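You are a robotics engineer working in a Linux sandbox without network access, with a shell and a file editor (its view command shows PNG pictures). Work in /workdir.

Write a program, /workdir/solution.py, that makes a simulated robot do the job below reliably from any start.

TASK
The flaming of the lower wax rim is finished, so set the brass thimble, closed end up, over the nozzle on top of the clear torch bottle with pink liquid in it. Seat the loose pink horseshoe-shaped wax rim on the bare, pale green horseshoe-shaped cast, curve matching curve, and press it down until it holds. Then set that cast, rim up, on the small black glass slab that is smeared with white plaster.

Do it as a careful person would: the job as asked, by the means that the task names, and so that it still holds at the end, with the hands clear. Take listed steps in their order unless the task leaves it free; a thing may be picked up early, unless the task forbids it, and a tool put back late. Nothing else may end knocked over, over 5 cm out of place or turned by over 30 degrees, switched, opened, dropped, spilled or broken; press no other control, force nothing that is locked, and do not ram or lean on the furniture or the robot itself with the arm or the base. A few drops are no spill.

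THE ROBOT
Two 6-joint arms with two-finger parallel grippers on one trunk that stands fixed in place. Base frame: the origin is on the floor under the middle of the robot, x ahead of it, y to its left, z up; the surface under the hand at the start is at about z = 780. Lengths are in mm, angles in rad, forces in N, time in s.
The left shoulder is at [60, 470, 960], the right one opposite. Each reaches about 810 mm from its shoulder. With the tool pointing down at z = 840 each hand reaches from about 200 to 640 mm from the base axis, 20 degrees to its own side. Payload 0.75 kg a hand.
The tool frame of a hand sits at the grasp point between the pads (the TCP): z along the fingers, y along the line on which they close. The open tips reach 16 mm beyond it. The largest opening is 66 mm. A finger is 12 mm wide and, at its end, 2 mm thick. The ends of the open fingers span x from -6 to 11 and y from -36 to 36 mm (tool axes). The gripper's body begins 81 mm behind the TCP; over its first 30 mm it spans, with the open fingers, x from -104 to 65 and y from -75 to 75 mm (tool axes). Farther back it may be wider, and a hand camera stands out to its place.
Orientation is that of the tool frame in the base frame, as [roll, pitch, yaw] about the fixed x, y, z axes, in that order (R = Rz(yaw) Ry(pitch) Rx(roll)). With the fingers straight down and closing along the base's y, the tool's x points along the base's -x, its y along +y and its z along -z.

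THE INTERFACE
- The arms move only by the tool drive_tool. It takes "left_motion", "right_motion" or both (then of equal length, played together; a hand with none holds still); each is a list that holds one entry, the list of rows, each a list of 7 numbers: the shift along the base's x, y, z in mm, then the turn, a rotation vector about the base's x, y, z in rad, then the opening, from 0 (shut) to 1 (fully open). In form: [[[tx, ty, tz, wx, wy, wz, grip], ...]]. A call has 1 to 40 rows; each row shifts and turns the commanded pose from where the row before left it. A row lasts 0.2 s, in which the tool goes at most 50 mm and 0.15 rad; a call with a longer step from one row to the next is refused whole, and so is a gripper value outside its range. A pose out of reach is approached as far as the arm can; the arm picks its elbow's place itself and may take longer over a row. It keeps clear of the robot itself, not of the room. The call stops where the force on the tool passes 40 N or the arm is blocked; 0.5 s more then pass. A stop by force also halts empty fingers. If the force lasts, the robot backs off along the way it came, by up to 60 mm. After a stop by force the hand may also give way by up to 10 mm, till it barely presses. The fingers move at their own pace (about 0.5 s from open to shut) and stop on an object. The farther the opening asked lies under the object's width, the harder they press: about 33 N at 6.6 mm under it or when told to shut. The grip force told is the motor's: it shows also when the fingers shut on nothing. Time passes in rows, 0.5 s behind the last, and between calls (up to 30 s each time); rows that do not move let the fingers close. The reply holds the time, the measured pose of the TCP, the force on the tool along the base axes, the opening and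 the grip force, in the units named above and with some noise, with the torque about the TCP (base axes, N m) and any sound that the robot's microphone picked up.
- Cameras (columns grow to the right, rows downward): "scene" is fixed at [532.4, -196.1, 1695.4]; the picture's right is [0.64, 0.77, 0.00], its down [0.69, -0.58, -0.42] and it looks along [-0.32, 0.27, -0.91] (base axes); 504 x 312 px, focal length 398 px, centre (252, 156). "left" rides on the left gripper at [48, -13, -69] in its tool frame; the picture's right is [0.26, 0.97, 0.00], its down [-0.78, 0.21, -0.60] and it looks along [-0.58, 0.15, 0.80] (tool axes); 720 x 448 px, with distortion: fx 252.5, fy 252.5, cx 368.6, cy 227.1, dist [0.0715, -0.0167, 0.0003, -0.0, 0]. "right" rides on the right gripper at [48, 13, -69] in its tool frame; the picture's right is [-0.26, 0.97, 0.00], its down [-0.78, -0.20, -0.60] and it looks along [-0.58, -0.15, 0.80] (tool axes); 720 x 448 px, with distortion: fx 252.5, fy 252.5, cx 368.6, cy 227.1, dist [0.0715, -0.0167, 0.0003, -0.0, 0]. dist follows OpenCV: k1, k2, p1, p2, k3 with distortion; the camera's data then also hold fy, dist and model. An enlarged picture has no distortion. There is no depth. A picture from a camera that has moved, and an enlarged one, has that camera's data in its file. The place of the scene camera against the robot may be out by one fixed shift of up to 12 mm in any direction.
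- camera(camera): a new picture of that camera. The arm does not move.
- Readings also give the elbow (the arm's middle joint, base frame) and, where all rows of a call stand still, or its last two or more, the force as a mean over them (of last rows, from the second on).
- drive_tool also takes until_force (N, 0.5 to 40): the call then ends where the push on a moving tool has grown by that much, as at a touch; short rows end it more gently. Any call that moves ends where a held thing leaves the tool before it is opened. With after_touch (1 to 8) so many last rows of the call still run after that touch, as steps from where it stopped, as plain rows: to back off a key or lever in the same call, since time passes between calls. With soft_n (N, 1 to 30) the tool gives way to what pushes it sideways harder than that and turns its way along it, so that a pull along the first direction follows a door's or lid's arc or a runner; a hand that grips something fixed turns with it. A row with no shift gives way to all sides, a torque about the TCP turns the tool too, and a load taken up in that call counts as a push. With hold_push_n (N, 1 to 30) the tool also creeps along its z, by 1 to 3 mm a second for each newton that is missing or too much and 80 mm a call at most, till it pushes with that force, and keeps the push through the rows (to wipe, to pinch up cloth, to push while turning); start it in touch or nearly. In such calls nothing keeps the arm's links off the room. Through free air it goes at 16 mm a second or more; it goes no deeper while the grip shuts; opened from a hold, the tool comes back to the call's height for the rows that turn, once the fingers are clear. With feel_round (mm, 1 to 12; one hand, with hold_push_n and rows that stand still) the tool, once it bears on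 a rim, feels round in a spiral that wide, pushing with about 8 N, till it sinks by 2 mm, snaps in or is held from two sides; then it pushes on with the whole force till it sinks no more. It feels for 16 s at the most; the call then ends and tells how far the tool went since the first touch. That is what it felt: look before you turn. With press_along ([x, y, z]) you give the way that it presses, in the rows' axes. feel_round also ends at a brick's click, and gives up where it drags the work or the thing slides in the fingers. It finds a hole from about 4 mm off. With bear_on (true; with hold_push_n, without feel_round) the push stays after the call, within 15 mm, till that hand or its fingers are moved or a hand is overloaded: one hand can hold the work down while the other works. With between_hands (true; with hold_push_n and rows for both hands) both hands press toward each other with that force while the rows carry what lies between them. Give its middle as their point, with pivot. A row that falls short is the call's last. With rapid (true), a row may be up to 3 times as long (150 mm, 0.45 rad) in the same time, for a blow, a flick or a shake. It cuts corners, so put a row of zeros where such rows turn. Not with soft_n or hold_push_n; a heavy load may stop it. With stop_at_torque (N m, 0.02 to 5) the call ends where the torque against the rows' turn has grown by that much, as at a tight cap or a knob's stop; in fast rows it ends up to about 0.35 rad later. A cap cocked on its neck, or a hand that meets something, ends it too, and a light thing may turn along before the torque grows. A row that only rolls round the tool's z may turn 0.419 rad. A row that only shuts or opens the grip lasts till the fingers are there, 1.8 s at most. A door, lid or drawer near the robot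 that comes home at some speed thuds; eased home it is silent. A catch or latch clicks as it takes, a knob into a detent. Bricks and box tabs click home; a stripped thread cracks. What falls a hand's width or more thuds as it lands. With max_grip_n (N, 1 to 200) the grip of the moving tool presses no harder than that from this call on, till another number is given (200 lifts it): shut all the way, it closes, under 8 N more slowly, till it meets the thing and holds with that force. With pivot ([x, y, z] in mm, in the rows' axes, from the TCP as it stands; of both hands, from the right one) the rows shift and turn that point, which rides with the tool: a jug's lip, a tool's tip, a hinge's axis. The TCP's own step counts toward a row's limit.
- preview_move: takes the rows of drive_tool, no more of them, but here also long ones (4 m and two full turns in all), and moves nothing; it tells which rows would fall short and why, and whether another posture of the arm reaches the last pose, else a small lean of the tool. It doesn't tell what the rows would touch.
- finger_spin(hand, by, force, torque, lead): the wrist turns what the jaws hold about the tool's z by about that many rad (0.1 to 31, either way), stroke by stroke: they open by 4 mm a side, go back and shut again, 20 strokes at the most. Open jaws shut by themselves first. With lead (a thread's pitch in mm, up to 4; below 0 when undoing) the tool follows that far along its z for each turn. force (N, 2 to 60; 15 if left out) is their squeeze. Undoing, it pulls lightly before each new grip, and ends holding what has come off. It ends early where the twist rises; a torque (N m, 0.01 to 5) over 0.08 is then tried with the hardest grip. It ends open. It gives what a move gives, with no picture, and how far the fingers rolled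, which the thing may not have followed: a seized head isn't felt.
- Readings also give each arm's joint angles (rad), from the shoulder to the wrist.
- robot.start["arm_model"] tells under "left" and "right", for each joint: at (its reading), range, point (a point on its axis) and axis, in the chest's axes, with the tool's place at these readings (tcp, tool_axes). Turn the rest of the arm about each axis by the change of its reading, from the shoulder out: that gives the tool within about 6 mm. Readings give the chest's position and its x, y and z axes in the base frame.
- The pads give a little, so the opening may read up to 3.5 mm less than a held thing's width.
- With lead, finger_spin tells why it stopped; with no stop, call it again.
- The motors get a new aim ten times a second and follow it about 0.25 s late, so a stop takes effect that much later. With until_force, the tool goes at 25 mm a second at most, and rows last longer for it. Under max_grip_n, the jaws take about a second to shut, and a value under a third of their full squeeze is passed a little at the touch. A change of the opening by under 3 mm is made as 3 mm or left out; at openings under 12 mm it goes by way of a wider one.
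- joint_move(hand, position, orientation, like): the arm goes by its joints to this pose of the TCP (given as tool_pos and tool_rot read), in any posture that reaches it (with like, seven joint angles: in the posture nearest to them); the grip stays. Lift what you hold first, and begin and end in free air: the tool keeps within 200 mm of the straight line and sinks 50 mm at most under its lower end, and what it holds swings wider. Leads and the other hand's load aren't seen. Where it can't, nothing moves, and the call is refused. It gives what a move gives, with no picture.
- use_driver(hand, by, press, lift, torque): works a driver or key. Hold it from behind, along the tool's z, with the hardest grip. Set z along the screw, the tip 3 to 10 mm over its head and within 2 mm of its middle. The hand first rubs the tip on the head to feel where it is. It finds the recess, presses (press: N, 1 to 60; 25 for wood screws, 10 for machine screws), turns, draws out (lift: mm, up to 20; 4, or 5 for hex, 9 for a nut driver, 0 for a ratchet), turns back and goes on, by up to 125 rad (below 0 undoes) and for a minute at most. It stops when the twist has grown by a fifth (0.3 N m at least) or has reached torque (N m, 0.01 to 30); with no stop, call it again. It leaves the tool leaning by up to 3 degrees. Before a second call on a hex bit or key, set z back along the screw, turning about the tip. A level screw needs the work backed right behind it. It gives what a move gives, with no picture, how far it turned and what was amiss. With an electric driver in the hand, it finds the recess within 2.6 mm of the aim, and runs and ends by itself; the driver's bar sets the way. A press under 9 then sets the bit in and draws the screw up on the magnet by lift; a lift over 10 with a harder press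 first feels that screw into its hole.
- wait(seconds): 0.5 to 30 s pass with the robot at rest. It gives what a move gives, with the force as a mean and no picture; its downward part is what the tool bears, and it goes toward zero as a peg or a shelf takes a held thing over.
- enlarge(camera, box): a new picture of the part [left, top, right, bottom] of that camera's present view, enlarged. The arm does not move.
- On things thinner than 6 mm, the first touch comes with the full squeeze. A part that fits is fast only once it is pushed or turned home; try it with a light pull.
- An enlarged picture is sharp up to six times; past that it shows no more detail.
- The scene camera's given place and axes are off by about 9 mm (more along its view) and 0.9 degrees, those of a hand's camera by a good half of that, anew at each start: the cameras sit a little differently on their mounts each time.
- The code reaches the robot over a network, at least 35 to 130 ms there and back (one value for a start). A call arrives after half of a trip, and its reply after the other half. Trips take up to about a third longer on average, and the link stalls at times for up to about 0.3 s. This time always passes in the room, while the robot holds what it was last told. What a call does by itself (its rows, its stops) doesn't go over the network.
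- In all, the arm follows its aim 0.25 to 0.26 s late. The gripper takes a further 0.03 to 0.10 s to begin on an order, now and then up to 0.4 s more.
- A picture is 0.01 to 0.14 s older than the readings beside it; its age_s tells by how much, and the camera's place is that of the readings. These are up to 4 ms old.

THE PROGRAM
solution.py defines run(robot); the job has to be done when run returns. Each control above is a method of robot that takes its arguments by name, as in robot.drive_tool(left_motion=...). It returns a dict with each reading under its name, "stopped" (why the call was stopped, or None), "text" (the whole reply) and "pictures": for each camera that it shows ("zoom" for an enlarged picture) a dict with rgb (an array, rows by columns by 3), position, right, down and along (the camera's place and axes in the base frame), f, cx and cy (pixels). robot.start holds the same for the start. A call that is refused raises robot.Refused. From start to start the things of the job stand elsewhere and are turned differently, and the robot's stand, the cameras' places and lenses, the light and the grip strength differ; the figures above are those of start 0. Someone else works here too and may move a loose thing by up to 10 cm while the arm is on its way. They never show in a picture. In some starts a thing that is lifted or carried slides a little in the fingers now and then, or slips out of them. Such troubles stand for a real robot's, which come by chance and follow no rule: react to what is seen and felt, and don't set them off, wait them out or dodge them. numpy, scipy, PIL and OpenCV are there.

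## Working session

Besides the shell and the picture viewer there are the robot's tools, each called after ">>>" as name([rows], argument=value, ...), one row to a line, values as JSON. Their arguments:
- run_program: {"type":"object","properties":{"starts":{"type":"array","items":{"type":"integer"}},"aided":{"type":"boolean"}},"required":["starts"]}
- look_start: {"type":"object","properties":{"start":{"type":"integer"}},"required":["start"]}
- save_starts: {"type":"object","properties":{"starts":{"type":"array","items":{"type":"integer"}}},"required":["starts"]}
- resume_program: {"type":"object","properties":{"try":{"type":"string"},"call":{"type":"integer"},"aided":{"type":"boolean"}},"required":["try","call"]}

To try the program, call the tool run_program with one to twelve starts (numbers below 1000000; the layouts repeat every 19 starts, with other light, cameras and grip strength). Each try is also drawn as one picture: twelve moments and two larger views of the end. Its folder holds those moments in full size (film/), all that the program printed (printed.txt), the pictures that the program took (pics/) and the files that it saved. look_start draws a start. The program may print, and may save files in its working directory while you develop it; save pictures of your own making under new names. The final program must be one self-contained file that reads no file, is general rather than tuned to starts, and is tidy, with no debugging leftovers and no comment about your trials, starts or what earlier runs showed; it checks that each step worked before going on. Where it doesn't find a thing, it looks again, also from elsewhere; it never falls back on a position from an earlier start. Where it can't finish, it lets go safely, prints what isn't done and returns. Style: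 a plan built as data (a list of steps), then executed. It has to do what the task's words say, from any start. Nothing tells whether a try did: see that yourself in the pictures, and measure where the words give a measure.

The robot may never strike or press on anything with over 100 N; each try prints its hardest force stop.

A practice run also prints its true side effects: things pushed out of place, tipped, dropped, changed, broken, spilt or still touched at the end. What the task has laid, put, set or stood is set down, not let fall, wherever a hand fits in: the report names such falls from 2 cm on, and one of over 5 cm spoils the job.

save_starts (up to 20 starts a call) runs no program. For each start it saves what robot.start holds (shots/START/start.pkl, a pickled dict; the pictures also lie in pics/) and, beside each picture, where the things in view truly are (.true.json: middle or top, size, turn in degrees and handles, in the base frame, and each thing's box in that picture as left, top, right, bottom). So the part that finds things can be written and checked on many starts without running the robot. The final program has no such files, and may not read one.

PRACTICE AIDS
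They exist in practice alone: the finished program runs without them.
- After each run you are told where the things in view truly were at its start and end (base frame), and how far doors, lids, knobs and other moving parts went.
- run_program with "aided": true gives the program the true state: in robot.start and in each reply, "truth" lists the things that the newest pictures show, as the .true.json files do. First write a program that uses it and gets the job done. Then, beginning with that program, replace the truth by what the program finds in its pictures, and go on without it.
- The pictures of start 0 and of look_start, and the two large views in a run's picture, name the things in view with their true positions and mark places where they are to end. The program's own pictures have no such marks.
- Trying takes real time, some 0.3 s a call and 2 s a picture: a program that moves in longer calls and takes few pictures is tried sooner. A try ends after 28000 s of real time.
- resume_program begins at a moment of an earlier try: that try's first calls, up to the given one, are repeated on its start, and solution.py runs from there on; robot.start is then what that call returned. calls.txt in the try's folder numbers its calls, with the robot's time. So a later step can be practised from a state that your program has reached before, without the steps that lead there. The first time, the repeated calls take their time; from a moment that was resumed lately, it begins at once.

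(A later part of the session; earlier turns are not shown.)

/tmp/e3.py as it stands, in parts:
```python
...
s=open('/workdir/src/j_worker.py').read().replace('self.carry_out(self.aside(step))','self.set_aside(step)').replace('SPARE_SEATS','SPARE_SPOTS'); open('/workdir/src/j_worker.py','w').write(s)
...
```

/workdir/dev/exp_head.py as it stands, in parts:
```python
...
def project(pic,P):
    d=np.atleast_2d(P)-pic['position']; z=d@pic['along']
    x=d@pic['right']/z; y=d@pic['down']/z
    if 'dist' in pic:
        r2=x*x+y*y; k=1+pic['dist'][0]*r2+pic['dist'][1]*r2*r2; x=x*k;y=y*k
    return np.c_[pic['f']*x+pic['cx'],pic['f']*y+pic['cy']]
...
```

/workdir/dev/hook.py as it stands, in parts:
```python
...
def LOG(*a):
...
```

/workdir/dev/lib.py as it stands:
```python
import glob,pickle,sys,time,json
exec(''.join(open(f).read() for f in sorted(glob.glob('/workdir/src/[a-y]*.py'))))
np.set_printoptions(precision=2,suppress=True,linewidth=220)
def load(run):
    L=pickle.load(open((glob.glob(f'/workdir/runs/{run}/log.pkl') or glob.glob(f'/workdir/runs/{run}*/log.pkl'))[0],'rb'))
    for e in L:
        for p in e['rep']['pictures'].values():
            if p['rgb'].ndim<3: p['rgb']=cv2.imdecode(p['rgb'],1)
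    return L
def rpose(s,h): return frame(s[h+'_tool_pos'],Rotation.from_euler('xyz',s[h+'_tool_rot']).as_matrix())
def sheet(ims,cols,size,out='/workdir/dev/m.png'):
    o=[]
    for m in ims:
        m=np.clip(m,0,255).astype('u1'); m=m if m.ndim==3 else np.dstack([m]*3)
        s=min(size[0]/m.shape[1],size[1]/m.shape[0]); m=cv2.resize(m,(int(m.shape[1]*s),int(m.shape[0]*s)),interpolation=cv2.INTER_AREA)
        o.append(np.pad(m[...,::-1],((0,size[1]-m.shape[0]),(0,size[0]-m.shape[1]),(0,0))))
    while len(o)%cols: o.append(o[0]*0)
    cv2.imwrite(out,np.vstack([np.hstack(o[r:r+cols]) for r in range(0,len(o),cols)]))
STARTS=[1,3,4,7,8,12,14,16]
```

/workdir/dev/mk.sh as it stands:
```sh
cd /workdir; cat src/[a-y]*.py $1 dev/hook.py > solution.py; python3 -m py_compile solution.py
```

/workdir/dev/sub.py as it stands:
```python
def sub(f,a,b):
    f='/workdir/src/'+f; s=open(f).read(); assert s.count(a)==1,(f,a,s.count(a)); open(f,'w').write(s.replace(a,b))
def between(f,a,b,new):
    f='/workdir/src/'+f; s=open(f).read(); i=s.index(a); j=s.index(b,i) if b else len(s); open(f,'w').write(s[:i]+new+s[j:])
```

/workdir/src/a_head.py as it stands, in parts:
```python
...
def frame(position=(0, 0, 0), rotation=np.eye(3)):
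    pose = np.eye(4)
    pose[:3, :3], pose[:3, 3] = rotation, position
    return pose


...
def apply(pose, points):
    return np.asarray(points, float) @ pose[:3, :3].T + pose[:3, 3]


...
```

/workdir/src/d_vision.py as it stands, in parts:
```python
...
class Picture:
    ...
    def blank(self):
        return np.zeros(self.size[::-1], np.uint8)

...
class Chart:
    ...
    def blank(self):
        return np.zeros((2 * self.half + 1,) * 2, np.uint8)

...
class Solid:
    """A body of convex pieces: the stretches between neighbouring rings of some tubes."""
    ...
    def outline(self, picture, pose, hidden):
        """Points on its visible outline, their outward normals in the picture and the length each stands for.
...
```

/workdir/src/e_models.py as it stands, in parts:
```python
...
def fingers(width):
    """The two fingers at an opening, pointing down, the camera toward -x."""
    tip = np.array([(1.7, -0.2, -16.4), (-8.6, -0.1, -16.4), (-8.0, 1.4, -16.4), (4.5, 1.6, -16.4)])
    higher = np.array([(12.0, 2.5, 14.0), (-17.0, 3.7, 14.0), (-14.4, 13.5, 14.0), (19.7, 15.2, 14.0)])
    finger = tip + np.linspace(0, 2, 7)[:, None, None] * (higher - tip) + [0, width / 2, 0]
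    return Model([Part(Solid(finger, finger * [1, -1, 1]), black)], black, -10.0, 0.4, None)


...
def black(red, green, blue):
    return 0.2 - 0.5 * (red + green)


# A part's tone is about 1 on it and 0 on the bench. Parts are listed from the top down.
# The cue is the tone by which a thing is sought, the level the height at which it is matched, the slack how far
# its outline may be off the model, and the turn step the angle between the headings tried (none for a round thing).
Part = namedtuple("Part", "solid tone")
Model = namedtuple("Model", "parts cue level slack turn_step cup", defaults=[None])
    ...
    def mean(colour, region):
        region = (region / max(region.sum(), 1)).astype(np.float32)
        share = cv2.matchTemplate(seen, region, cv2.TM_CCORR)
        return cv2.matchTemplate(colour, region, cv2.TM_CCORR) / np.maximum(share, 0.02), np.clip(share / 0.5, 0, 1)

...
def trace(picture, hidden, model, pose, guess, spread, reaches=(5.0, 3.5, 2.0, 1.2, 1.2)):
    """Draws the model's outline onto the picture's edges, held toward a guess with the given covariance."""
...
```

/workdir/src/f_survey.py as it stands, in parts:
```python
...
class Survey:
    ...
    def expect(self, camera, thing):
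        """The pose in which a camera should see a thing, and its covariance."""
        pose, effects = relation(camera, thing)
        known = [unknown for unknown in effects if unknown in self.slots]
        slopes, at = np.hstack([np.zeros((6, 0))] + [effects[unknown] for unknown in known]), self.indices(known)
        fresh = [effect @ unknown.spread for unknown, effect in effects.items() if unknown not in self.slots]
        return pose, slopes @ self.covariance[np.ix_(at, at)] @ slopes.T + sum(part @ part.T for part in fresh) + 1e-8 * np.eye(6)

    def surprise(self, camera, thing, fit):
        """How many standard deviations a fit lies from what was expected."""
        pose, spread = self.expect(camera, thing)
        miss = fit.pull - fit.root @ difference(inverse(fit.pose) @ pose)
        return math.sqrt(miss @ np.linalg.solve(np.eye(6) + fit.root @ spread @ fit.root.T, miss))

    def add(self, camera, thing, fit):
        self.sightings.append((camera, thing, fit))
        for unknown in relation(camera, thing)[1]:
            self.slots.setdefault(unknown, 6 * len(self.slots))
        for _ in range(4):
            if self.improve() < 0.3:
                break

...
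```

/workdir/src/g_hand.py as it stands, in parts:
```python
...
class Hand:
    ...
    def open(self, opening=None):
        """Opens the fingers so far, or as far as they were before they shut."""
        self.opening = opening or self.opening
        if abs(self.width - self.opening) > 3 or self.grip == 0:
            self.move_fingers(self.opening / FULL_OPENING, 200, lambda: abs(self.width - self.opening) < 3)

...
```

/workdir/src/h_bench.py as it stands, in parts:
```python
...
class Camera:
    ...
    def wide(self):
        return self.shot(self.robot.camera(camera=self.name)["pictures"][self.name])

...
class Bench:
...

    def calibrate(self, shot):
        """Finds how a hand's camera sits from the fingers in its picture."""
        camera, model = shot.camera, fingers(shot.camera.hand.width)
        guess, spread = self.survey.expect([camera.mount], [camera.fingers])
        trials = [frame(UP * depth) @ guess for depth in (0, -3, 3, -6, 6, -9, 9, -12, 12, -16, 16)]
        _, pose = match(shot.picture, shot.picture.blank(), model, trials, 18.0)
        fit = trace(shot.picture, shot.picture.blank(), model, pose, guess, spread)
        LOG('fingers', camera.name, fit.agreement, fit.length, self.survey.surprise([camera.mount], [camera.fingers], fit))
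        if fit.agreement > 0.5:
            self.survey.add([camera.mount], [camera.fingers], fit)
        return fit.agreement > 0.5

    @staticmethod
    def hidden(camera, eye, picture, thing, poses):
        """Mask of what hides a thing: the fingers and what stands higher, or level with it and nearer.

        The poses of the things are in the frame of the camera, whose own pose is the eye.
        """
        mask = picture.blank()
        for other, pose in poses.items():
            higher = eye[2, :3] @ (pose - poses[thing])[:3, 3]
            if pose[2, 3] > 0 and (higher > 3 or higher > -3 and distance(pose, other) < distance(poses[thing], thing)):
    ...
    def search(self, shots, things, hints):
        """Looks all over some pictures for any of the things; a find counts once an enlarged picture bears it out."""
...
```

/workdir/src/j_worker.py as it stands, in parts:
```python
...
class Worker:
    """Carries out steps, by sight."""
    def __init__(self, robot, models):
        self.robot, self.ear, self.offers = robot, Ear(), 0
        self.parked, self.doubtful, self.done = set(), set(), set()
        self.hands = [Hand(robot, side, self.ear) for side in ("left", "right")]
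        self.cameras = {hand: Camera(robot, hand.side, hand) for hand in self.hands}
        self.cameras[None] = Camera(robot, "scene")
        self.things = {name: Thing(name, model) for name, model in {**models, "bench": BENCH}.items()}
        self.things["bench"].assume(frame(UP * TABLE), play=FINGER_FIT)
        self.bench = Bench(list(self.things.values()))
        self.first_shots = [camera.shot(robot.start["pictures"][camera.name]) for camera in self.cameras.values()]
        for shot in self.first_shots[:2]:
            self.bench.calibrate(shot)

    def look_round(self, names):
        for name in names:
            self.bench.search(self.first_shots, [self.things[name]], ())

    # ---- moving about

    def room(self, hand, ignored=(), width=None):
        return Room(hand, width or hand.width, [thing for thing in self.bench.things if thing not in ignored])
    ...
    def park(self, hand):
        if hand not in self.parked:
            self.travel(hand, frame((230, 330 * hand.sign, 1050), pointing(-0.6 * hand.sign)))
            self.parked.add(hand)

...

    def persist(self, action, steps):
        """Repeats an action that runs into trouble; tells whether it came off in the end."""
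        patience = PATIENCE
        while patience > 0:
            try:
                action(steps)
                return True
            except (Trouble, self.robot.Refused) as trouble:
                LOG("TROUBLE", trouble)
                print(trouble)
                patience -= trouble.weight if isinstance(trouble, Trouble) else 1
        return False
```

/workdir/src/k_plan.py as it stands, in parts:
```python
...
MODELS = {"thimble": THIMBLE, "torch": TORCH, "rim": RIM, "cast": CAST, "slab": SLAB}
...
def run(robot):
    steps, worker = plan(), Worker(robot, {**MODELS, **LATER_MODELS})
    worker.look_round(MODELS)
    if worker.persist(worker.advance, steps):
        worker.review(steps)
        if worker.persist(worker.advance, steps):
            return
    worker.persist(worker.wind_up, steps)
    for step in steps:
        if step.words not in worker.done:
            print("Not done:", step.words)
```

```bash
cd /workdir; cp -r src dev/src_v7; python3 - <<'EOF'
import sys,shutil; sys.path.insert(0,'dev')
from sub import *
between('h_bench.py','    def calibrate(self, shot):','    @staticmethod\n    def hidden','''    def calibrate(self, shot):
        """Finds how a hand's camera sits from the fingertips in its picture; tells whether they showed well."""
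        camera, picture, model = shot.camera, shot.picture, fingers(shot.camera.hand.width)
        guess, spread = self.survey.expect([camera.mount], [camera.fingers])
        tips = [tube[0].mean(0) for tube in model.parts[0].solid.tubes]

        def fit_tips(pose, reaches):
            elsewhere = picture.blank() + 1
            for column, row in picture.project(apply(pose, tips)):
                cv2.circle(elsewhere, (int(column), int(row)), int(0.44 * picture.focal[0]), 0, cv2.FILLED)
            return trace(picture, elsewhere, model, pose, guess, spread, reaches)

        shifts = itertools.product((-4, 4), (-4, 4), (-9, 0, 9))
        rough = [fit_tips(frame(shift) @ guess, (8, 8, 5, 3.5)).pose for shift in shifts]
        fit = max((fit_tips(pose, (3, 2, 1.2, 1.2, *[0.8] * 5)) for pose in rough), key=lambda each: each.agreement)
        LOG('fingers', camera.name, fit.agreement, fit.length, self.survey.surprise([camera.mount], [camera.fingers], fit))
        if fit.agreement > self.GOOD:
            self.survey.add([camera.mount], [camera.fingers], fit)
        return fit.agreement > self.GOOD

''')
sub('e_models.py','''Part(Solid(finger, finger * [1, -1, 1]), black)], black, -10.0, 0.4, None)''','''Part(Solid(finger, finger * [1, -1, 1]), charcoal)], None, 0.0, 0.2, None)''')
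sub('e_models.py','''    return 0.2 - 0.5 * (red + green)
''','''    return 0.2 - 0.5 * (red + green)


def charcoal(red, green, blue):
    """Linear in brightness, so that the shadows on a finger count for less than its outline."""
    return 1.7 * (1 - np.exp(0.5 * (red + green)))
''')
sub('j_worker.py','''        self.first_shots = [camera.shot(robot.start["pictures"][camera.name]) for camera in self.cameras.values()]
        for shot in self.first_shots[:2]:
            self.bench.calibrate(shot)

    def look_round(self, names):
        for name in names:
            self.bench.search(self.first_shots, [self.things[name]], ())
''','''        self.first_shots = [camera.shot(robot.start["pictures"][camera.name]) for camera in self.cameras.values()]

    def look_round(self, names):
        """Calibrates the hands' cameras and looks for the things in the pictures of the start."""
        for hand, shot in zip(self.hands, self.first_shots):
            if not self.bench.calibrate(shot):
                self.park(hand)
                self.bench.calibrate(shot.camera.wide())
        for name in names:
            self.bench.search(self.first_shots, [self.things[name]], ())
''')
sub('k_plan.py','''    worker.look_round(MODELS)
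''','''    worker.persist(worker.look_round, MODELS)
''')
sub('j_worker.py','''    def persist(self, action, steps):''','''    def persist(self, action, argument):''')
sub('j_worker.py','''                action(steps)''','''                action(argument)''')
EOF
bash dev/mk.sh; cd dev; export OMP_NUM_THREADS=1; cat > t_look.py <<'EOF'
from lib import *
import lib
logs=[]; lib.LOG=lambda *a: logs.append(a) if a[0]=='fingers' else None
class Fake:
    def __init__(s,start): s.start=start
seen=set(); T=[]
for f in sorted(glob.glob('/workdir/runs/03[45]*/log.pkl')+glob.glob('/workdir/runs/028*/log.pkl')):
    r=pickle.load(open(f,'rb'))[0]['rep']
    for p in r['pictures'].values(): p['rgb']=cv2.imdecode(p['rgb'],1)
    t=time.time(); w=Worker(Fake(r),MODELS); w.look_round([]); T.append(time.time()-t)
a=np.array([l[2:] for l in logs]); print(len(a),np.percentile(a,[0,5,50,95,100],axis=0),np.mean(T))
EOF
python3 t_look.py
```

```text
72 [[  0.8  159.63   0.67]
 [  0.89 188.02   1.1 ]
 [  0.96 211.32   2.05]
 [  0.99 241.23   3.26]
 [  1.   249.92   3.59]] 0.6206848091549344
```

>>> run_program(starts=[143,144,147,148,149,150,151,152,153,154,178,202])

```text
start 143: the program ran to its end; ended at 110 s after 81 calls; force stops 0; side effects: none; picture: runs/037_start143/film.png
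truly, at the start (base frame, mm): tall snuffing thimble middle [372.0, -84.0, 797.0], turned 132.0 degrees; torch head middle [401.0, -193.0, 916.0], turned 62.0 degrees; lower jaw cast middle [318.0, 251.0, 791.0], turned -13.0 degrees; mixing slab middle [469.0, 158.0, 782.0], turned 137.0 degrees; lower wax rim middle [344.0, 20.0, 790.0], turned -90.0 degrees; alcohol torch middle [401.0, -193.0, 843.0], turned 62.0 degrees; plaster lump middle [427.0, 163.0, 789.0], turned 140.0 degrees; hot rim plate middle [570.0, -134.0, 789.0], turned -87.0 degrees
truly, at the end (base frame, mm): tall snuffing thimble middle [401.0, -193.0, 926.0], turned -159.0 degrees; torch head middle [401.0, -193.0, 916.0], turned 61.0 degrees; lower jaw cast middle [495.0, 150.0, 796.0], turned 62.0 degrees; mixing slab middle [469.0, 158.0, 782.0], turned 137.0 degrees; alcohol torch middle [401.0, -193.0, 843.0], turned 61.0 degrees; plaster lump middle [427.0, 163.0, 789.0], turned 140.0 degrees; lower wax rim middle [500.0, 147.0, 809.0], turned 62.0 degrees; sponge middle [555.0, -350.0, 796.0]
truly, parts that move: curing box door turns from 0 (shut) to 115 (open) degrees: 0 at the start, 0 to 0 on the way, 0 at the end; tooth box lid turns from 0 (shut) to 170 (open) degrees: -0 at the start, -0 to -0 on the way, -0 at the end; tooth box lid turns from 0 (shut) to 170 (open) degrees: -0 at the start, -0 to -0 on the way, -0 at the end; tooth box lid turns from 0 (shut) to 170 (open) degrees: -0 at the start, -0 to -0 on the way, -0 at the end; start button slides from 0 (shut) to 3 (open) mm: -0 at the start, -0 to -0 on the way, -0 at the end; kitchen scale tare button slides from 0 (shut) to 2 (open) mm: -0 at the start, -0 to -0 on the way, -0 at the end; pliers handle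 turns from 0 (shut) to -22 (open) degrees: 0 at the start, 0 to 0 on the way, 0 at the end

start 144: the program ran to its end; ended at 109 s after 86 calls; force stops 0; side effects: none; picture: runs/037_start144/film.png
truly, at the start (base frame, mm): tall snuffing thimble middle [340.0, -172.0, 797.0], turned 47.0 degrees; torch head middle [427.0, -108.0, 916.0], turned -47.0 degrees; lower jaw cast middle [421.0, 217.0, 791.0], turned 177.0 degrees; mixing slab middle [484.0, 62.0, 782.0], turned -120.0 degrees; alcohol torch middle [427.0, -108.0, 843.0], turned -47.0 degrees; lower wax rim middle [344.0, 20.0, 790.0], turned -90.0 degrees; plaster lump middle [489.0, 20.0, 789.0], turned -117.0 degrees; hot rim plate middle [570.0, -134.0, 789.0], turned -87.0 degrees
truly, at the end (base frame, mm): tall snuffing thimble middle [427.0, -108.0, 926.0], turned 106.0 degrees; torch head middle [427.0, -108.0, 916.0], turned -47.0 degrees; lower jaw cast middle [489.0, 93.0, 796.0], turned -150.0 degrees; mixing slab middle [484.0, 62.0, 782.0], turned -120.0 degrees; alcohol torch middle [427.0, -108.0, 843.0], turned -47.0 degrees; sponge middle [555.0, -350.0, 796.0]; lower wax rim middle [487.0, 97.0, 809.0], turned -150.0 degrees
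truly, parts that move: curing box door turns from 0 (shut) to 115 (open) degrees: 0 at the start, 0 to 0 on the way, 0 at the end; tooth box lid turns from 0 (shut) to 170 (open) degrees: -0 at the start, -0 to -0 on the way, -0 at the end; start button slides from 0 (shut) to 3 (open) mm: -0 at the start, -0 to -0 on the way, -0 at the end; tooth box lid turns from 0 (shut) to 170 (open) degrees: -0 at the start, -0 to -0 on the way, -0 at the end; tooth box lid turns from 0 (shut) to 170 (open) degrees: -0 at the start, -0 to -0 on the way, -0 at the end; tooth box lid turns from 0 (shut) to 170 (open) degrees: -0 at the start, -0 to -0 on the way, -0 at the end; pliers handle turns from 0 (shut) to -22 (open) degrees: 0 at the start, 0 to 0 on the way, 0 at the end; tooth box lid turns from 0 (shut) to 170 (open) degrees: -0 at the start, -0 to -0 on the way, -0 at the end

start 147: the program ran to its end; ended at 98 s after 81 calls; force stops 0; side effects: none; picture: runs/037_start147/film.png
truly, at the start (base frame, mm): tall snuffing thimble middle [470.0, -19.0, 797.0], turned 86.0 degrees; torch head middle [444.0, -166.0, 916.0], turned -126.0 degrees; lower jaw cast middle [409.0, 276.0, 791.0], turned -53.0 degrees; mixing slab middle [500.0, 129.0, 782.0], turned 172.0 degrees; alcohol torch middle [444.0, -166.0, 843.0], turned -126.0 degrees; lower wax rim middle [394.0, 20.0, 790.0], turned -90.0 degrees; plaster lump middle [463.0, 109.0, 789.0], turned 175.0 degrees; hot rim plate middle [620.0, -134.0, 789.0], turned -87.0 degrees
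truly, at the end (base frame, mm): tall snuffing thimble middle [441.0, -166.0, 926.0], turned 114.0 degrees; torch head middle [444.0, -166.0, 916.0], turned -126.0 degrees; lower jaw cast middle [514.0, 142.0, 796.0], turned -128.0 degrees; mixing slab middle [500.0, 129.0, 782.0], turned 172.0 degrees; alcohol torch middle [444.0, -166.0, 843.0], turned -126.0 degrees; lower wax rim middle [510.0, 146.0, 809.0], turned -129.0 degrees; plaster lump middle [463.0, 109.0, 789.0], turned 175.0 degrees
truly, parts that move: tooth box lid turns from 0 (shut) to 170 (open) degrees: -0 at the start, -0 to -0 on the way, -0 at the end; tooth box lid turns from 0 (shut) to 170 (open) degrees: -0 at the start, -0 to -0 on the way, -0 at the end; curing box door turns from 0 (shut) to 115 (open) degrees: 0 at the start, 0 to 0 on the way, 0 at the end; top drawer slides from 0 (shut) to 320 (open) mm: 0 at the start, 0 to 0 on the way, 0 at the end; start button slides from 0 (shut) to 3 (open) mm: -0 at the start, -0 to -0 on the way, -0 at the end; tooth box lid turns from 0 (shut) to 170 (open) degrees: -0 at the start, -0 to -0 on the way, -0 at the end; pliers handle turns from 0 (shut) to -22 (open) degrees: 0 at the start, 0 to 0 on the way, 0 at the end

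start 148: the program ran to its end; ended at 262 s after 201 calls; force stops 0; side effects: none; picture: runs/037_start148/film.png
truly, at the start (base frame, mm): tall snuffing thimble middle [251.0, -9.0, 797.0], turned 176.0 degrees; torch head middle [425.0, -67.0, 916.0], turned 145.0 degrees; lower jaw cast middle [372.0, 219.0, 791.0], turned 69.0 degrees; mixing slab middle [478.0, 86.0, 782.0], turned -13.0 degrees; alcohol torch middle [425.0, -67.0, 843.0], turned 145.0 degrees; lower wax rim middle [344.0, 20.0, 790.0], turned -90.0 degrees; plaster lump middle [517.0, 103.0, 789.0], turned -10.0 degrees; hot rim plate middle [570.0, -134.0, 789.0], turned -87.0 degrees
truly, at the end (base frame, mm): tall snuffing thimble middle [424.0, -66.0, 926.0], turned -4.0 degrees; torch head middle [425.0, -67.0, 916.0], turned 145.0 degrees; lower jaw cast middle [455.0, 81.0, 796.0], turned 77.0 degrees; mixing slab middle [478.0, 86.0, 782.0], turned -13.0 degrees; alcohol torch middle [425.0, -67.0, 843.0], turned 145.0 degrees; lower wax rim middle [460.0, 79.0, 809.0], turned 77.0 degrees; sponge middle [555.0, -350.0, 796.0]
truly, parts that move: tooth box lid turns from 0 (shut) to 170 (open) degrees: -0 at the start, -0 to -0 on the way, -0 at the end; curing box door turns from 0 (shut) to 115 (open) degrees: 0 at the start, 0 to 0 on the way, 0 at the end; tooth box lid turns from 0 (shut) to 170 (open) degrees: -0 at the start, -0 to -0 on the way, -0 at the end; tooth box lid turns from 0 (shut) to 170 (open) degrees: -0 at the start, -0 to -0 on the way, -0 at the end; middle drawer slides from 0 (shut) to 320 (open) mm: 0 at the start, 0 to 0 on the way, 0 at the end; tooth box lid turns from 0 (shut) to 170 (open) degrees: -0 at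 the start, -0 to -0 on the way, -0 at the end; pliers handle turns from 0 (shut) to -22 (open) degrees: 0 at the start, 0 to 0 on the way, 0 at the end; tooth box lid turns from 0 (shut) to 170 (open) degrees: -0 at the start, -0 to -0 on the way, -0 at the end
the thimble is not where it was
the thimble did not come to rest on the torch
the thimble did not come to rest on the torch
the thimble has to be taken anew
stopped in row 10 (left hand): the held thing left the tool; the commanded pose is now the measured one
stopped in row 5 (left hand): the held thing left the tool; the commanded pose is now the measured one
stopped in row 5 (left hand): the held thing left the tool; the commanded pose is now the measured one

start 149: the program ran to its end; ended at 114 s after 86 calls; force stops 0; side effects: none; picture: runs/037_start149/film.png
truly, at the start (base frame, mm): tall snuffing thimble middle [451.0, -207.0, 797.0], turned -119.0 degrees; torch head middle [480.0, -110.0, 916.0], turned 72.0 degrees; lower jaw cast middle [285.0, 114.0, 791.0], turned -67.0 degrees; mixing slab middle [498.0, 76.0, 782.0], turned 24.0 degrees; alcohol torch middle [480.0, -110.0, 843.0], turned 72.0 degrees; lower wax rim middle [344.0, -30.0, 790.0], turned -90.0 degrees; hot rim plate middle [570.0, -184.0, 789.0], turned -87.0 degrees; plaster lump middle [519.0, 113.0, 789.0], turned 27.0 degrees; sponge middle [555.0, -400.0, 796.0]
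truly, at the end (base frame, mm): tall snuffing thimble middle [477.0, -110.0, 926.0], turned -93.0 degrees; torch head middle [480.0, -110.0, 916.0], turned 72.0 degrees; lower jaw cast middle [284.0, 114.0, 791.0], turned -67.0 degrees; mixing slab middle [498.0, 76.0, 782.0], turned 24.0 degrees; lower wax rim middle [323.0, 84.0, 801.0], turned -31.0 degrees; alcohol torch middle [480.0, -110.0, 843.0], turned 72.0 degrees; sponge middle [555.0, -400.0, 796.0]
truly, parts that move: curing box door turns from 0 (shut) to 115 (open) degrees: 0 at the start, 0 to 0 on the way, 0 at the end; start button slides from 0 (shut) to 3 (open) mm: -0 at the start, -0 to -0 on the way, -0 at the end; tooth box lid turns from 0 (shut) to 170 (open) degrees: -0 at the start, -0 to -0 on the way, -0 at the end; top drawer slides from 0 (shut) to 320 (open) mm: 0 at the start, 0 to 0 on the way, 0 at the end; tooth box lid turns from 0 (shut) to 170 (open) degrees: -0 at the start, -0 to -0 on the way, -0 at the end; tooth box lid turns from 0 (shut) to 170 (open) degrees: -0 at the start, -0 to -0 on the way, -0 at the end; tooth box lid turns from 0 (shut) to 170 (open) degrees: -0 at the start, -0 to -0 on the way, -0 at the end; tooth box lid turns from 0 (shut) to 170 (open) degrees: -0 at the start, -0 to -0 on the way, -0 at the end
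the thimble is not where it was
stopped in row 6 (left hand): the held thing left the tool; the commanded pose is now the measured one
no hand can take the rim to the bench
no hand can take the rim to the bench
no hand can take the rim to the bench
no hand can take the rim to the bench
no hand can take the rim to the bench
no hand can take the rim to the bench
Not done: seat the rim on the cast and press it until it holds
Not done: set the cast on the slab

start 150: the program ran to its end; ended at 131 s after 98 calls; force stops 0; side effects: none; picture: runs/037_start150/film.png
truly, at the start (base frame, mm): tall snuffing thimble middle [267.0, -206.0, 797.0], turned -112.0 degrees; torch head middle [467.0, -126.0, 916.0], turned -41.0 degrees; lower jaw cast middle [326.0, 81.0, 791.0], turned -128.0 degrees; mixing slab middle [508.0, 73.0, 782.0], turned 105.0 degrees; alcohol torch middle [467.0, -126.0, 843.0], turned -41.0 degrees; lower wax rim middle [344.0, -30.0, 790.0], turned -90.0 degrees; plaster lump middle [475.0, 99.0, 789.0], turned 108.0 degrees; hot rim plate middle [570.0, -184.0, 789.0], turned -87.0 degrees
truly, at the end (base frame, mm): tall snuffing thimble middle [466.0, -126.0, 926.0], turned -131.0 degrees; torch head middle [467.0, -126.0, 916.0], turned -41.0 degrees; lower jaw cast middle [525.0, 54.0, 796.0], turned 46.0 degrees; mixing slab middle [508.0, 73.0, 782.0], turned 106.0 degrees; alcohol torch middle [467.0, -126.0, 843.0], turned -41.0 degrees; sponge middle [555.0, -400.0, 796.0]; plaster lump middle [475.0, 99.0, 789.0], turned 109.0 degrees
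truly, parts that move: top drawer slides from 0 (shut) to 320 (open) mm: 0 at the start, 0 to 0 on the way, 0 at the end; curing box door turns from 0 (shut) to 115 (open) degrees: 0 at the start, 0 to 0 on the way, 0 at the end; middle drawer slides from 0 (shut) to 320 (open) mm: 0 at the start, 0 to 0 on the way, 0 at the end; tooth box lid turns from 0 (shut) to 170 (open) degrees: -0 at the start, -0 to -0 on the way, -0 at the end; tooth box lid turns from 0 (shut) to 170 (open) degrees: -0 at the start, -0 to -0 on the way, -0 at the end; tooth box lid turns from 0 (shut) to 170 (open) degrees: -0 at the start, -0 to -0 on the way, -0 at the end; pliers handle turns from 0 (shut) to -22 (open) degrees: 0 at the start, 0 to 0 on the way, 0 at the end
the thimble is not where it was

start 151: the program ran to its end; ended at 115 s after 85 calls; force stops 0; side effects: none; picture: runs/037_start151/film.png
truly, at the start (base frame, mm): tall snuffing thimble middle [254.0, 46.0, 797.0], turned 32.0 degrees; torch head middle [447.0, -186.0, 916.0], turned 89.0 degrees; lower jaw cast middle [284.0, 136.0, 791.0], turned 18.0 degrees; mixing slab middle [461.0, 71.0, 782.0], turned 1.0 degrees; alcohol torch middle [447.0, -186.0, 843.0], turned 89.0 degrees; lower wax rim middle [344.0, 20.0, 790.0], turned -90.0 degrees; plaster lump middle [495.0, 96.0, 789.0], turned 4.0 degrees; hot rim plate middle [570.0, -134.0, 789.0], turned -87.0 degrees
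truly, at the end (base frame, mm): tall snuffing thimble middle [445.0, -186.0, 926.0], turned -138.0 degrees; torch head middle [447.0, -186.0, 916.0], turned 88.0 degrees; lower jaw cast middle [449.0, 56.0, 796.0], turned 61.0 degrees; mixing slab middle [461.0, 71.0, 782.0], turned 1.0 degrees; alcohol torch middle [447.0, -186.0, 843.0], turned 88.0 degrees; sponge middle [555.0, -350.0, 796.0]; lower wax rim middle [454.0, 54.0, 809.0], turned 61.0 degrees; plaster lump middle [495.0, 96.0, 789.0], turned 4.0 degrees
truly, parts that move: curing box door turns from 0 (shut) to 115 (open) degrees: 0 at the start, 0 to 0 on the way, 0 at the end; start button slides from 0 (shut) to 3 (open) mm: -0 at the start, -0 to -0 on the way, -0 at the end; tooth box lid turns from 0 (shut) to 170 (open) degrees: -0 at the start, -0 to -0 on the way, -0 at the end; top drawer slides from 0 (shut) to 320 (open) mm: 0 at the start, 0 to 0 on the way, 0 at the end; tooth box lid turns from 0 (shut) to 170 (open) degrees: -0 at the start, -0 to -0 on the way, -0 at the end; tooth box lid turns from 0 (shut) to 170 (open) degrees: -0 at the start, -0 to -0 on the way, -0 at the end

start 152: the program ran to its end; ended at 114 s after 82 calls; force stops 0; side effects: none; picture: runs/037_start152/film.png
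truly, at the start (base frame, mm): tall snuffing thimble middle [325.0, -228.0, 797.0], turned -34.0 degrees; torch head middle [473.0, -75.0, 916.0], turned 21.0 degrees; lower jaw cast middle [295.0, 145.0, 791.0], turned -15.0 degrees; mixing slab middle [476.0, 79.0, 782.0], turned 144.0 degrees; alcohol torch middle [473.0, -75.0, 843.0], turned 21.0 degrees; lower wax rim middle [344.0, 20.0, 790.0], turned -90.0 degrees; plaster lump middle [434.0, 79.0, 789.0], turned 147.0 degrees; hot rim plate middle [570.0, -134.0, 789.0], turned -87.0 degrees; sponge middle [555.0, -350.0, 796.0]
truly, at the end (base frame, mm): tall snuffing thimble middle [471.0, -75.0, 926.0], turned 82.0 degrees; torch head middle [473.0, -75.0, 916.0], turned 21.0 degrees; lower jaw cast middle [506.0, 75.0, 796.0], turned 69.0 degrees; mixing slab middle [476.0, 79.0, 782.0], turned 144.0 degrees; alcohol torch middle [473.0, -75.0, 843.0], turned 21.0 degrees; sponge middle [555.0, -350.0, 796.0]; plaster lump middle [434.0, 79.0, 789.0], turned 147.0 degrees
truly, parts that move: curing box door turns from 0 (shut) to 115 (open) degrees: 0 at the start, 0 to 0 on the way, 0 at the end; start button slides from 0 (shut) to 3 (open) mm: -0 at the start, -0 to -0 on the way, -0 at the end; dial turns from 0 (shut) to 355 (open) degrees: 0 at the start, 0 to 0 on the way, 0 at the end; tooth box lid turns from 0 (shut) to 170 (open) degrees: -0 at the start, -0 to -0 on the way, -0 at the end; tooth box lid turns from 0 (shut) to 170 (open) degrees: -0 at the start, -0 to -0 on the way, -0 at the end; tooth box lid turns from 0 (shut) to 170 (open) degrees: -0 at the start, -0 to -0 on the way, -0 at the end; tooth box lid turns from 0 (shut) to 170 (open) degrees: -0 at the start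, -0 to -0 on the way, -0 at the end; pliers handle turns from 0 (shut) to -22 (open) degrees: 0 at the start, 0 to 0 on the way, 0 at the end

start 153: the program ran to its end; ended at 317 s after 198 calls; force stops 0; side effects: lower cast on the floor; lower rim on the floor; lower cast was dropped, not set down; picture: runs/037_start153/film.png
truly, at the start (base frame, mm): tall snuffing thimble middle [406.0, -63.0, 797.0], turned 179.0 degrees; torch head middle [523.0, 46.0, 916.0], turned 26.0 degrees; lower jaw cast middle [321.0, 214.0, 791.0], turned 102.0 degrees; mixing slab middle [527.0, 168.0, 782.0], turned -154.0 degrees; lower wax rim middle [394.0, 70.0, 790.0], turned -90.0 degrees; alcohol torch middle [523.0, 46.0, 843.0], turned 26.0 degrees; plaster lump middle [507.0, 130.0, 789.0], turned -151.0 degrees; hot rim plate middle [620.0, -84.0, 789.0], turned -87.0 degrees
truly, at the end (base frame, mm): tall snuffing thimble middle [524.0, 46.0, 926.0], turned 165.0 degrees; torch head middle [523.0, 46.0, 916.0], turned 26.0 degrees; lower jaw cast middle [249.0, 233.0, 11.0], turned 158.0 degrees; mixing slab middle [527.0, 168.0, 782.0], turned -154.0 degrees; plaster lump middle [507.0, 130.0, 789.0], turned -151.0 degrees; sponge middle [605.0, -300.0, 796.0]
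truly, parts that move: top drawer slides from 0 (shut) to 320 (open) mm: 0 at the start, 0 to 0 on the way, 0 at the end; curing box door turns from 0 (shut) to 115 (open) degrees: 0 at the start, 0 to 0 on the way, 0 at the end; tooth box lid turns from 0 (shut) to 170 (open) degrees: -0 at the start, -0 to -0 on the way, -0 at the end; dial turns from 0 (shut) to 355 (open) degrees: 0 at the start, 0 to 0 on the way, 0 at the end; tooth box lid turns from 0 (shut) to 170 (open) degrees: -0 at the start, -0 to -0 on the way, -0 at the end; tooth box lid turns from 0 (shut) to 170 (open) degrees: -0 at the start, -0 to -0 on the way, -0 at the end; tooth box lid turns from 0 (shut) to 170 (open) degrees: -0 at the start, -0 to -0 on the way, -0 at the end; tooth box lid turns from 0 (shut) to 170 (open) degrees: -0 at the start, -0 to -0 on the way, -0 at the end
stopped in row 5 (left hand): the held thing left the tool; the commanded pose is now the measured one
the rim is nowhere to be seen
the rim is nowhere to be seen
the rim is nowhere to be seen
Not done: seat the rim on the cast and press it until it holds
Not done: set the cast on the slab

start 154: the program ran to its end; ended at 104 s after 81 calls; force stops 0; side effects: none; picture: runs/037_start154/film.png
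truly, at the start (base frame, mm): tall snuffing thimble middle [437.0, 7.0, 797.0], turned 104.0 degrees; torch head middle [351.0, -140.0, 916.0], turned 95.0 degrees; lower jaw cast middle [334.0, 252.0, 791.0], turned 36.0 degrees; mixing slab middle [468.0, 109.0, 782.0], turned 80.0 degrees; alcohol torch middle [351.0, -140.0, 843.0], turned 95.0 degrees; lower wax rim middle [344.0, 20.0, 790.0], turned -90.0 degrees; plaster lump middle [449.0, 147.0, 789.0], turned 83.0 degrees; hot rim plate middle [570.0, -134.0, 789.0], turned -87.0 degrees
truly, at the end (base frame, mm): tall snuffing thimble middle [349.0, -142.0, 926.0], turned 78.0 degrees; torch head middle [351.0, -140.0, 916.0], turned 95.0 degrees; lower jaw cast middle [476.0, 82.0, 796.0], turned 35.0 degrees; mixing slab middle [468.0, 109.0, 782.0], turned 80.0 degrees; alcohol torch middle [351.0, -140.0, 843.0], turned 95.0 degrees; plaster lump middle [449.0, 147.0, 789.0], turned 83.0 degrees; sponge middle [555.0, -350.0, 796.0]; lower wax rim middle [479.0, 77.0, 809.0], turned 37.0 degrees
truly, parts that move: tooth box lid turns from 0 (shut) to 170 (open) degrees: -0 at the start, -0 to -0 on the way, -0 at the end; tooth box lid turns from 0 (shut) to 170 (open) degrees: -0 at the start, -0 to -0 on the way, -0 at the end; tooth box lid turns from 0 (shut) to 170 (open) degrees: -0 at the start, -0 to -0 on the way, -0 at the end; curing box door turns from 0 (shut) to 115 (open) degrees: 0 at the start, 0 to 0 on the way, 0 at the end; pliers handle turns from 0 (shut) to -22 (open) degrees: 0 at the start, 0 to 0 on the way, 0 at the end

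start 178: the program ran to its end; ended at 140 s after 109 calls; force stops 0; side effects: none; picture: runs/037_start178/film.png
truly, at the start (base frame, mm): tall snuffing thimble middle [319.0, -154.0, 797.0], turned -77.0 degrees; torch head middle [406.0, -32.0, 916.0], turned -10.0 degrees; lower jaw cast middle [404.0, 286.0, 791.0], turned 50.0 degrees; mixing slab middle [518.0, 140.0, 782.0], turned 68.0 degrees; alcohol torch middle [406.0, -32.0, 843.0], turned -10.0 degrees; lower wax rim middle [394.0, 70.0, 790.0], turned -90.0 degrees; plaster lump middle [507.0, 181.0, 789.0], turned 71.0 degrees; hot rim plate middle [620.0, -84.0, 789.0], turned -87.0 degrees
truly, at the end (base frame, mm): tall snuffing thimble middle [405.0, -32.0, 926.0], turned -139.0 degrees; torch head middle [406.0, -32.0, 916.0], turned -10.0 degrees; lower jaw cast middle [520.0, 107.0, 796.0], turned 38.0 degrees; mixing slab middle [518.0, 140.0, 782.0], turned 68.0 degrees; plaster lump middle [508.0, 181.0, 789.0], turned 71.0 degrees; alcohol torch middle [406.0, -32.0, 843.0], turned -10.0 degrees; lower wax rim middle [523.0, 103.0, 809.0], turned 38.0 degrees
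truly, parts that move: top drawer slides from 0 (shut) to 320 (open) mm: 0 at the start, 0 to 0 on the way, 0 at the end; middle drawer slides from 0 (shut) to 320 (open) mm: 0 at the start, 0 to 0 on the way, 0 at the end; curing box door turns from 0 (shut) to 115 (open) degrees: 0 at the start, 0 to 0 on the way, 0 at the end; tooth box lid turns from 0 (shut) to 170 (open) degrees: -0 at the start, -0 to -0 on the way, -0 at the end; pliers handle turns from 0 (shut) to -22 (open) degrees: 0 at the start, 0 to 0 on the way, 0 at the end; tooth box lid turns from 0 (shut) to 170 (open) degrees: -0 at the start, -0 to -0 on the way, -0 at the end; tooth box lid turns from 0 (shut) to 170 (open) degrees: -0 at the start, -0 to -0 on the way, -0 at the end

start 202: the program ran to its end; ended at 121 s after 85 calls; force stops 0; side effects: none; picture: runs/037_start202/film.png
truly, at the start (base frame, mm): tall snuffing thimble middle [260.0, -71.0, 797.0], turned 81.0 degrees; torch head middle [392.0, -57.0, 916.0], turned 95.0 degrees; lower jaw cast middle [443.0, 250.0, 791.0], turned 152.0 degrees; mixing slab middle [463.0, 56.0, 782.0], turned -5.0 degrees; alcohol torch middle [392.0, -57.0, 843.0], turned 95.0 degrees; lower wax rim middle [344.0, 20.0, 790.0], turned -90.0 degrees; plaster lump middle [499.0, 78.0, 789.0], turned -2.0 degrees; hot rim plate middle [570.0, -134.0, 789.0], turned -87.0 degrees; wax stick middle [679.0, 243.0, 785.0], turned -117.0 degrees
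truly, at the end (base frame, mm): tall snuffing thimble middle [392.0, -57.0, 926.0], turned -29.0 degrees; torch head middle [392.0, -57.0, 916.0], turned 94.0 degrees; lower jaw cast middle [435.0, 59.0, 796.0], turned -155.0 degrees; mixing slab middle [463.0, 56.0, 782.0], turned -5.0 degrees; alcohol torch middle [392.0, -57.0, 843.0], turned 94.0 degrees; sponge middle [555.0, -350.0, 796.0]; lower wax rim middle [432.0, 63.0, 809.0], turned -155.0 degrees
truly, parts that move: top drawer slides from 0 (shut) to 320 (open) mm: 0 at the start, 0 to 0 on the way, 0 at the end; tooth box lid turns from 0 (shut) to 170 (open) degrees: -0 at the start, -0 to -0 on the way, -0 at the end; curing box door turns from 0 (shut) to 115 (open) degrees: 0 at the start, 0 to 0 on the way, 0 at the end; tooth box lid turns from 0 (shut) to 170 (open) degrees: -0 at the start, -0 to -0 on the way, -0 at the end; tooth box lid turns from 0 (shut) to 170 (open) degrees: -0 at the start, -0 to -0 on the way, -0 at the end; pliers handle turns from 0 (shut) to -22 (open) degrees: 0 at the start, 0 to 0 on the way, 0 at the end
```

```bash
cd /workdir && ls && ls runs | tail -15 && wc -l src/*.py && python3 dev/sum.py 037 | cut -c1-330
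```

```text
__pycache__
dev
pics
runs
shots
solution.py
src
start0
036_start5
036_start6
036_start9
037_start143
037_start144
037_start147
037_start148
037_start149
037_start150
037_start151
037_start152
037_start153
037_start154
037_start178
037_start202
   89 src/a_head.py
   58 src/b_arm.py
  106 src/d_vision.py
  238 src/e_models.py
  109 src/f_survey.py
  190 src/g_hand.py
  213 src/h_bench.py
  100 src/i_room.py
  415 src/j_worker.py
   83 src/k_plan.py
 1601 total
037_start143 [3]v008 rim merit 0.67; [3]v009 rim merit 0.67; [46] SNAP; [48]v042 rim sur 6
037_start144 [3]v008 rim merit 0.63; [45] SNAP
037_start147 [1]v003 thimble merit 0.67; [3]v008 rim merit 0.67; [39]v034 rim sur 36; [44] SNAP
037_start148 [8]v016 rej thimble right 0.12; [8] T: the thimble is not where it was; [12]v018 rej thimble left 0.00; [12]v019 rej thimble right 0.00; [35] T: the thimble did not come to rest on the torch; [44]v042 torch sur 8; [45] T: the thimble did not come to rest on the torch; [48]v043 thimble sur 8; [58] T: the thimble has 
037_start149 [3]v008 rim merit 0.57; [8]v016 rej thimble right 0.00; [8] T: the thimble is not where it was; [12]v018 rej thimble left 0.00; [23]route-0.52; [25]v025 thimble merit 0.63; [27]v027 thimble merit 0.62; [29]v029 thimble sur 7; [34]v034 torch merit 0.67; [51]v042 rim sur 42; [52] STOP stopped in row 6 (left hand): the
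037_start150 [2]v006 torch merit 0.51; [8]v016 rej thimble right 0.14; [8] T: the thimble is not where it was; [12]v018 rej upturned thimble left 0.00; [12]v019 rej upturned thimble scene 0.00; [55] SNAP
037_start151 [2]v005 torch merit 0.55; [2]v006 torch merit 0.56; [3]v009 rim merit 0.61; [4]v012 cast merit 0.67; [5]v014 slab merit 0.56; [51] SNAP
037_start152 [45] SNAP; [46]v040 rim sur 6
037_start153 [3]v008 rim merit 0.47; [45]v040 rim sur 5; [54] SNAP; [75] TEXT ['heard: thud']; [75] STOP stopped in row 5 (left hand): the held thing left the tool; the commanded pose is now the measured o; [75] T: stopped in row 5 (left hand): the held thing left the tool; the commanded pose is now the measured one; [137] T: th
037_start154 [3]v008 rim merit 0.64; [26]v029 torch sur 5; [41]v036 rim sur 8; [47] SNAP; [48]v042 rim sur 7
037_start178 [3]v009 rim merit 0.62; relay; [65]v044 rim sur 35; [75] SNAP
037_start202 [3]v009 rim merit 0.61; [51] SNAP; [52]v044 rim sur 8
```

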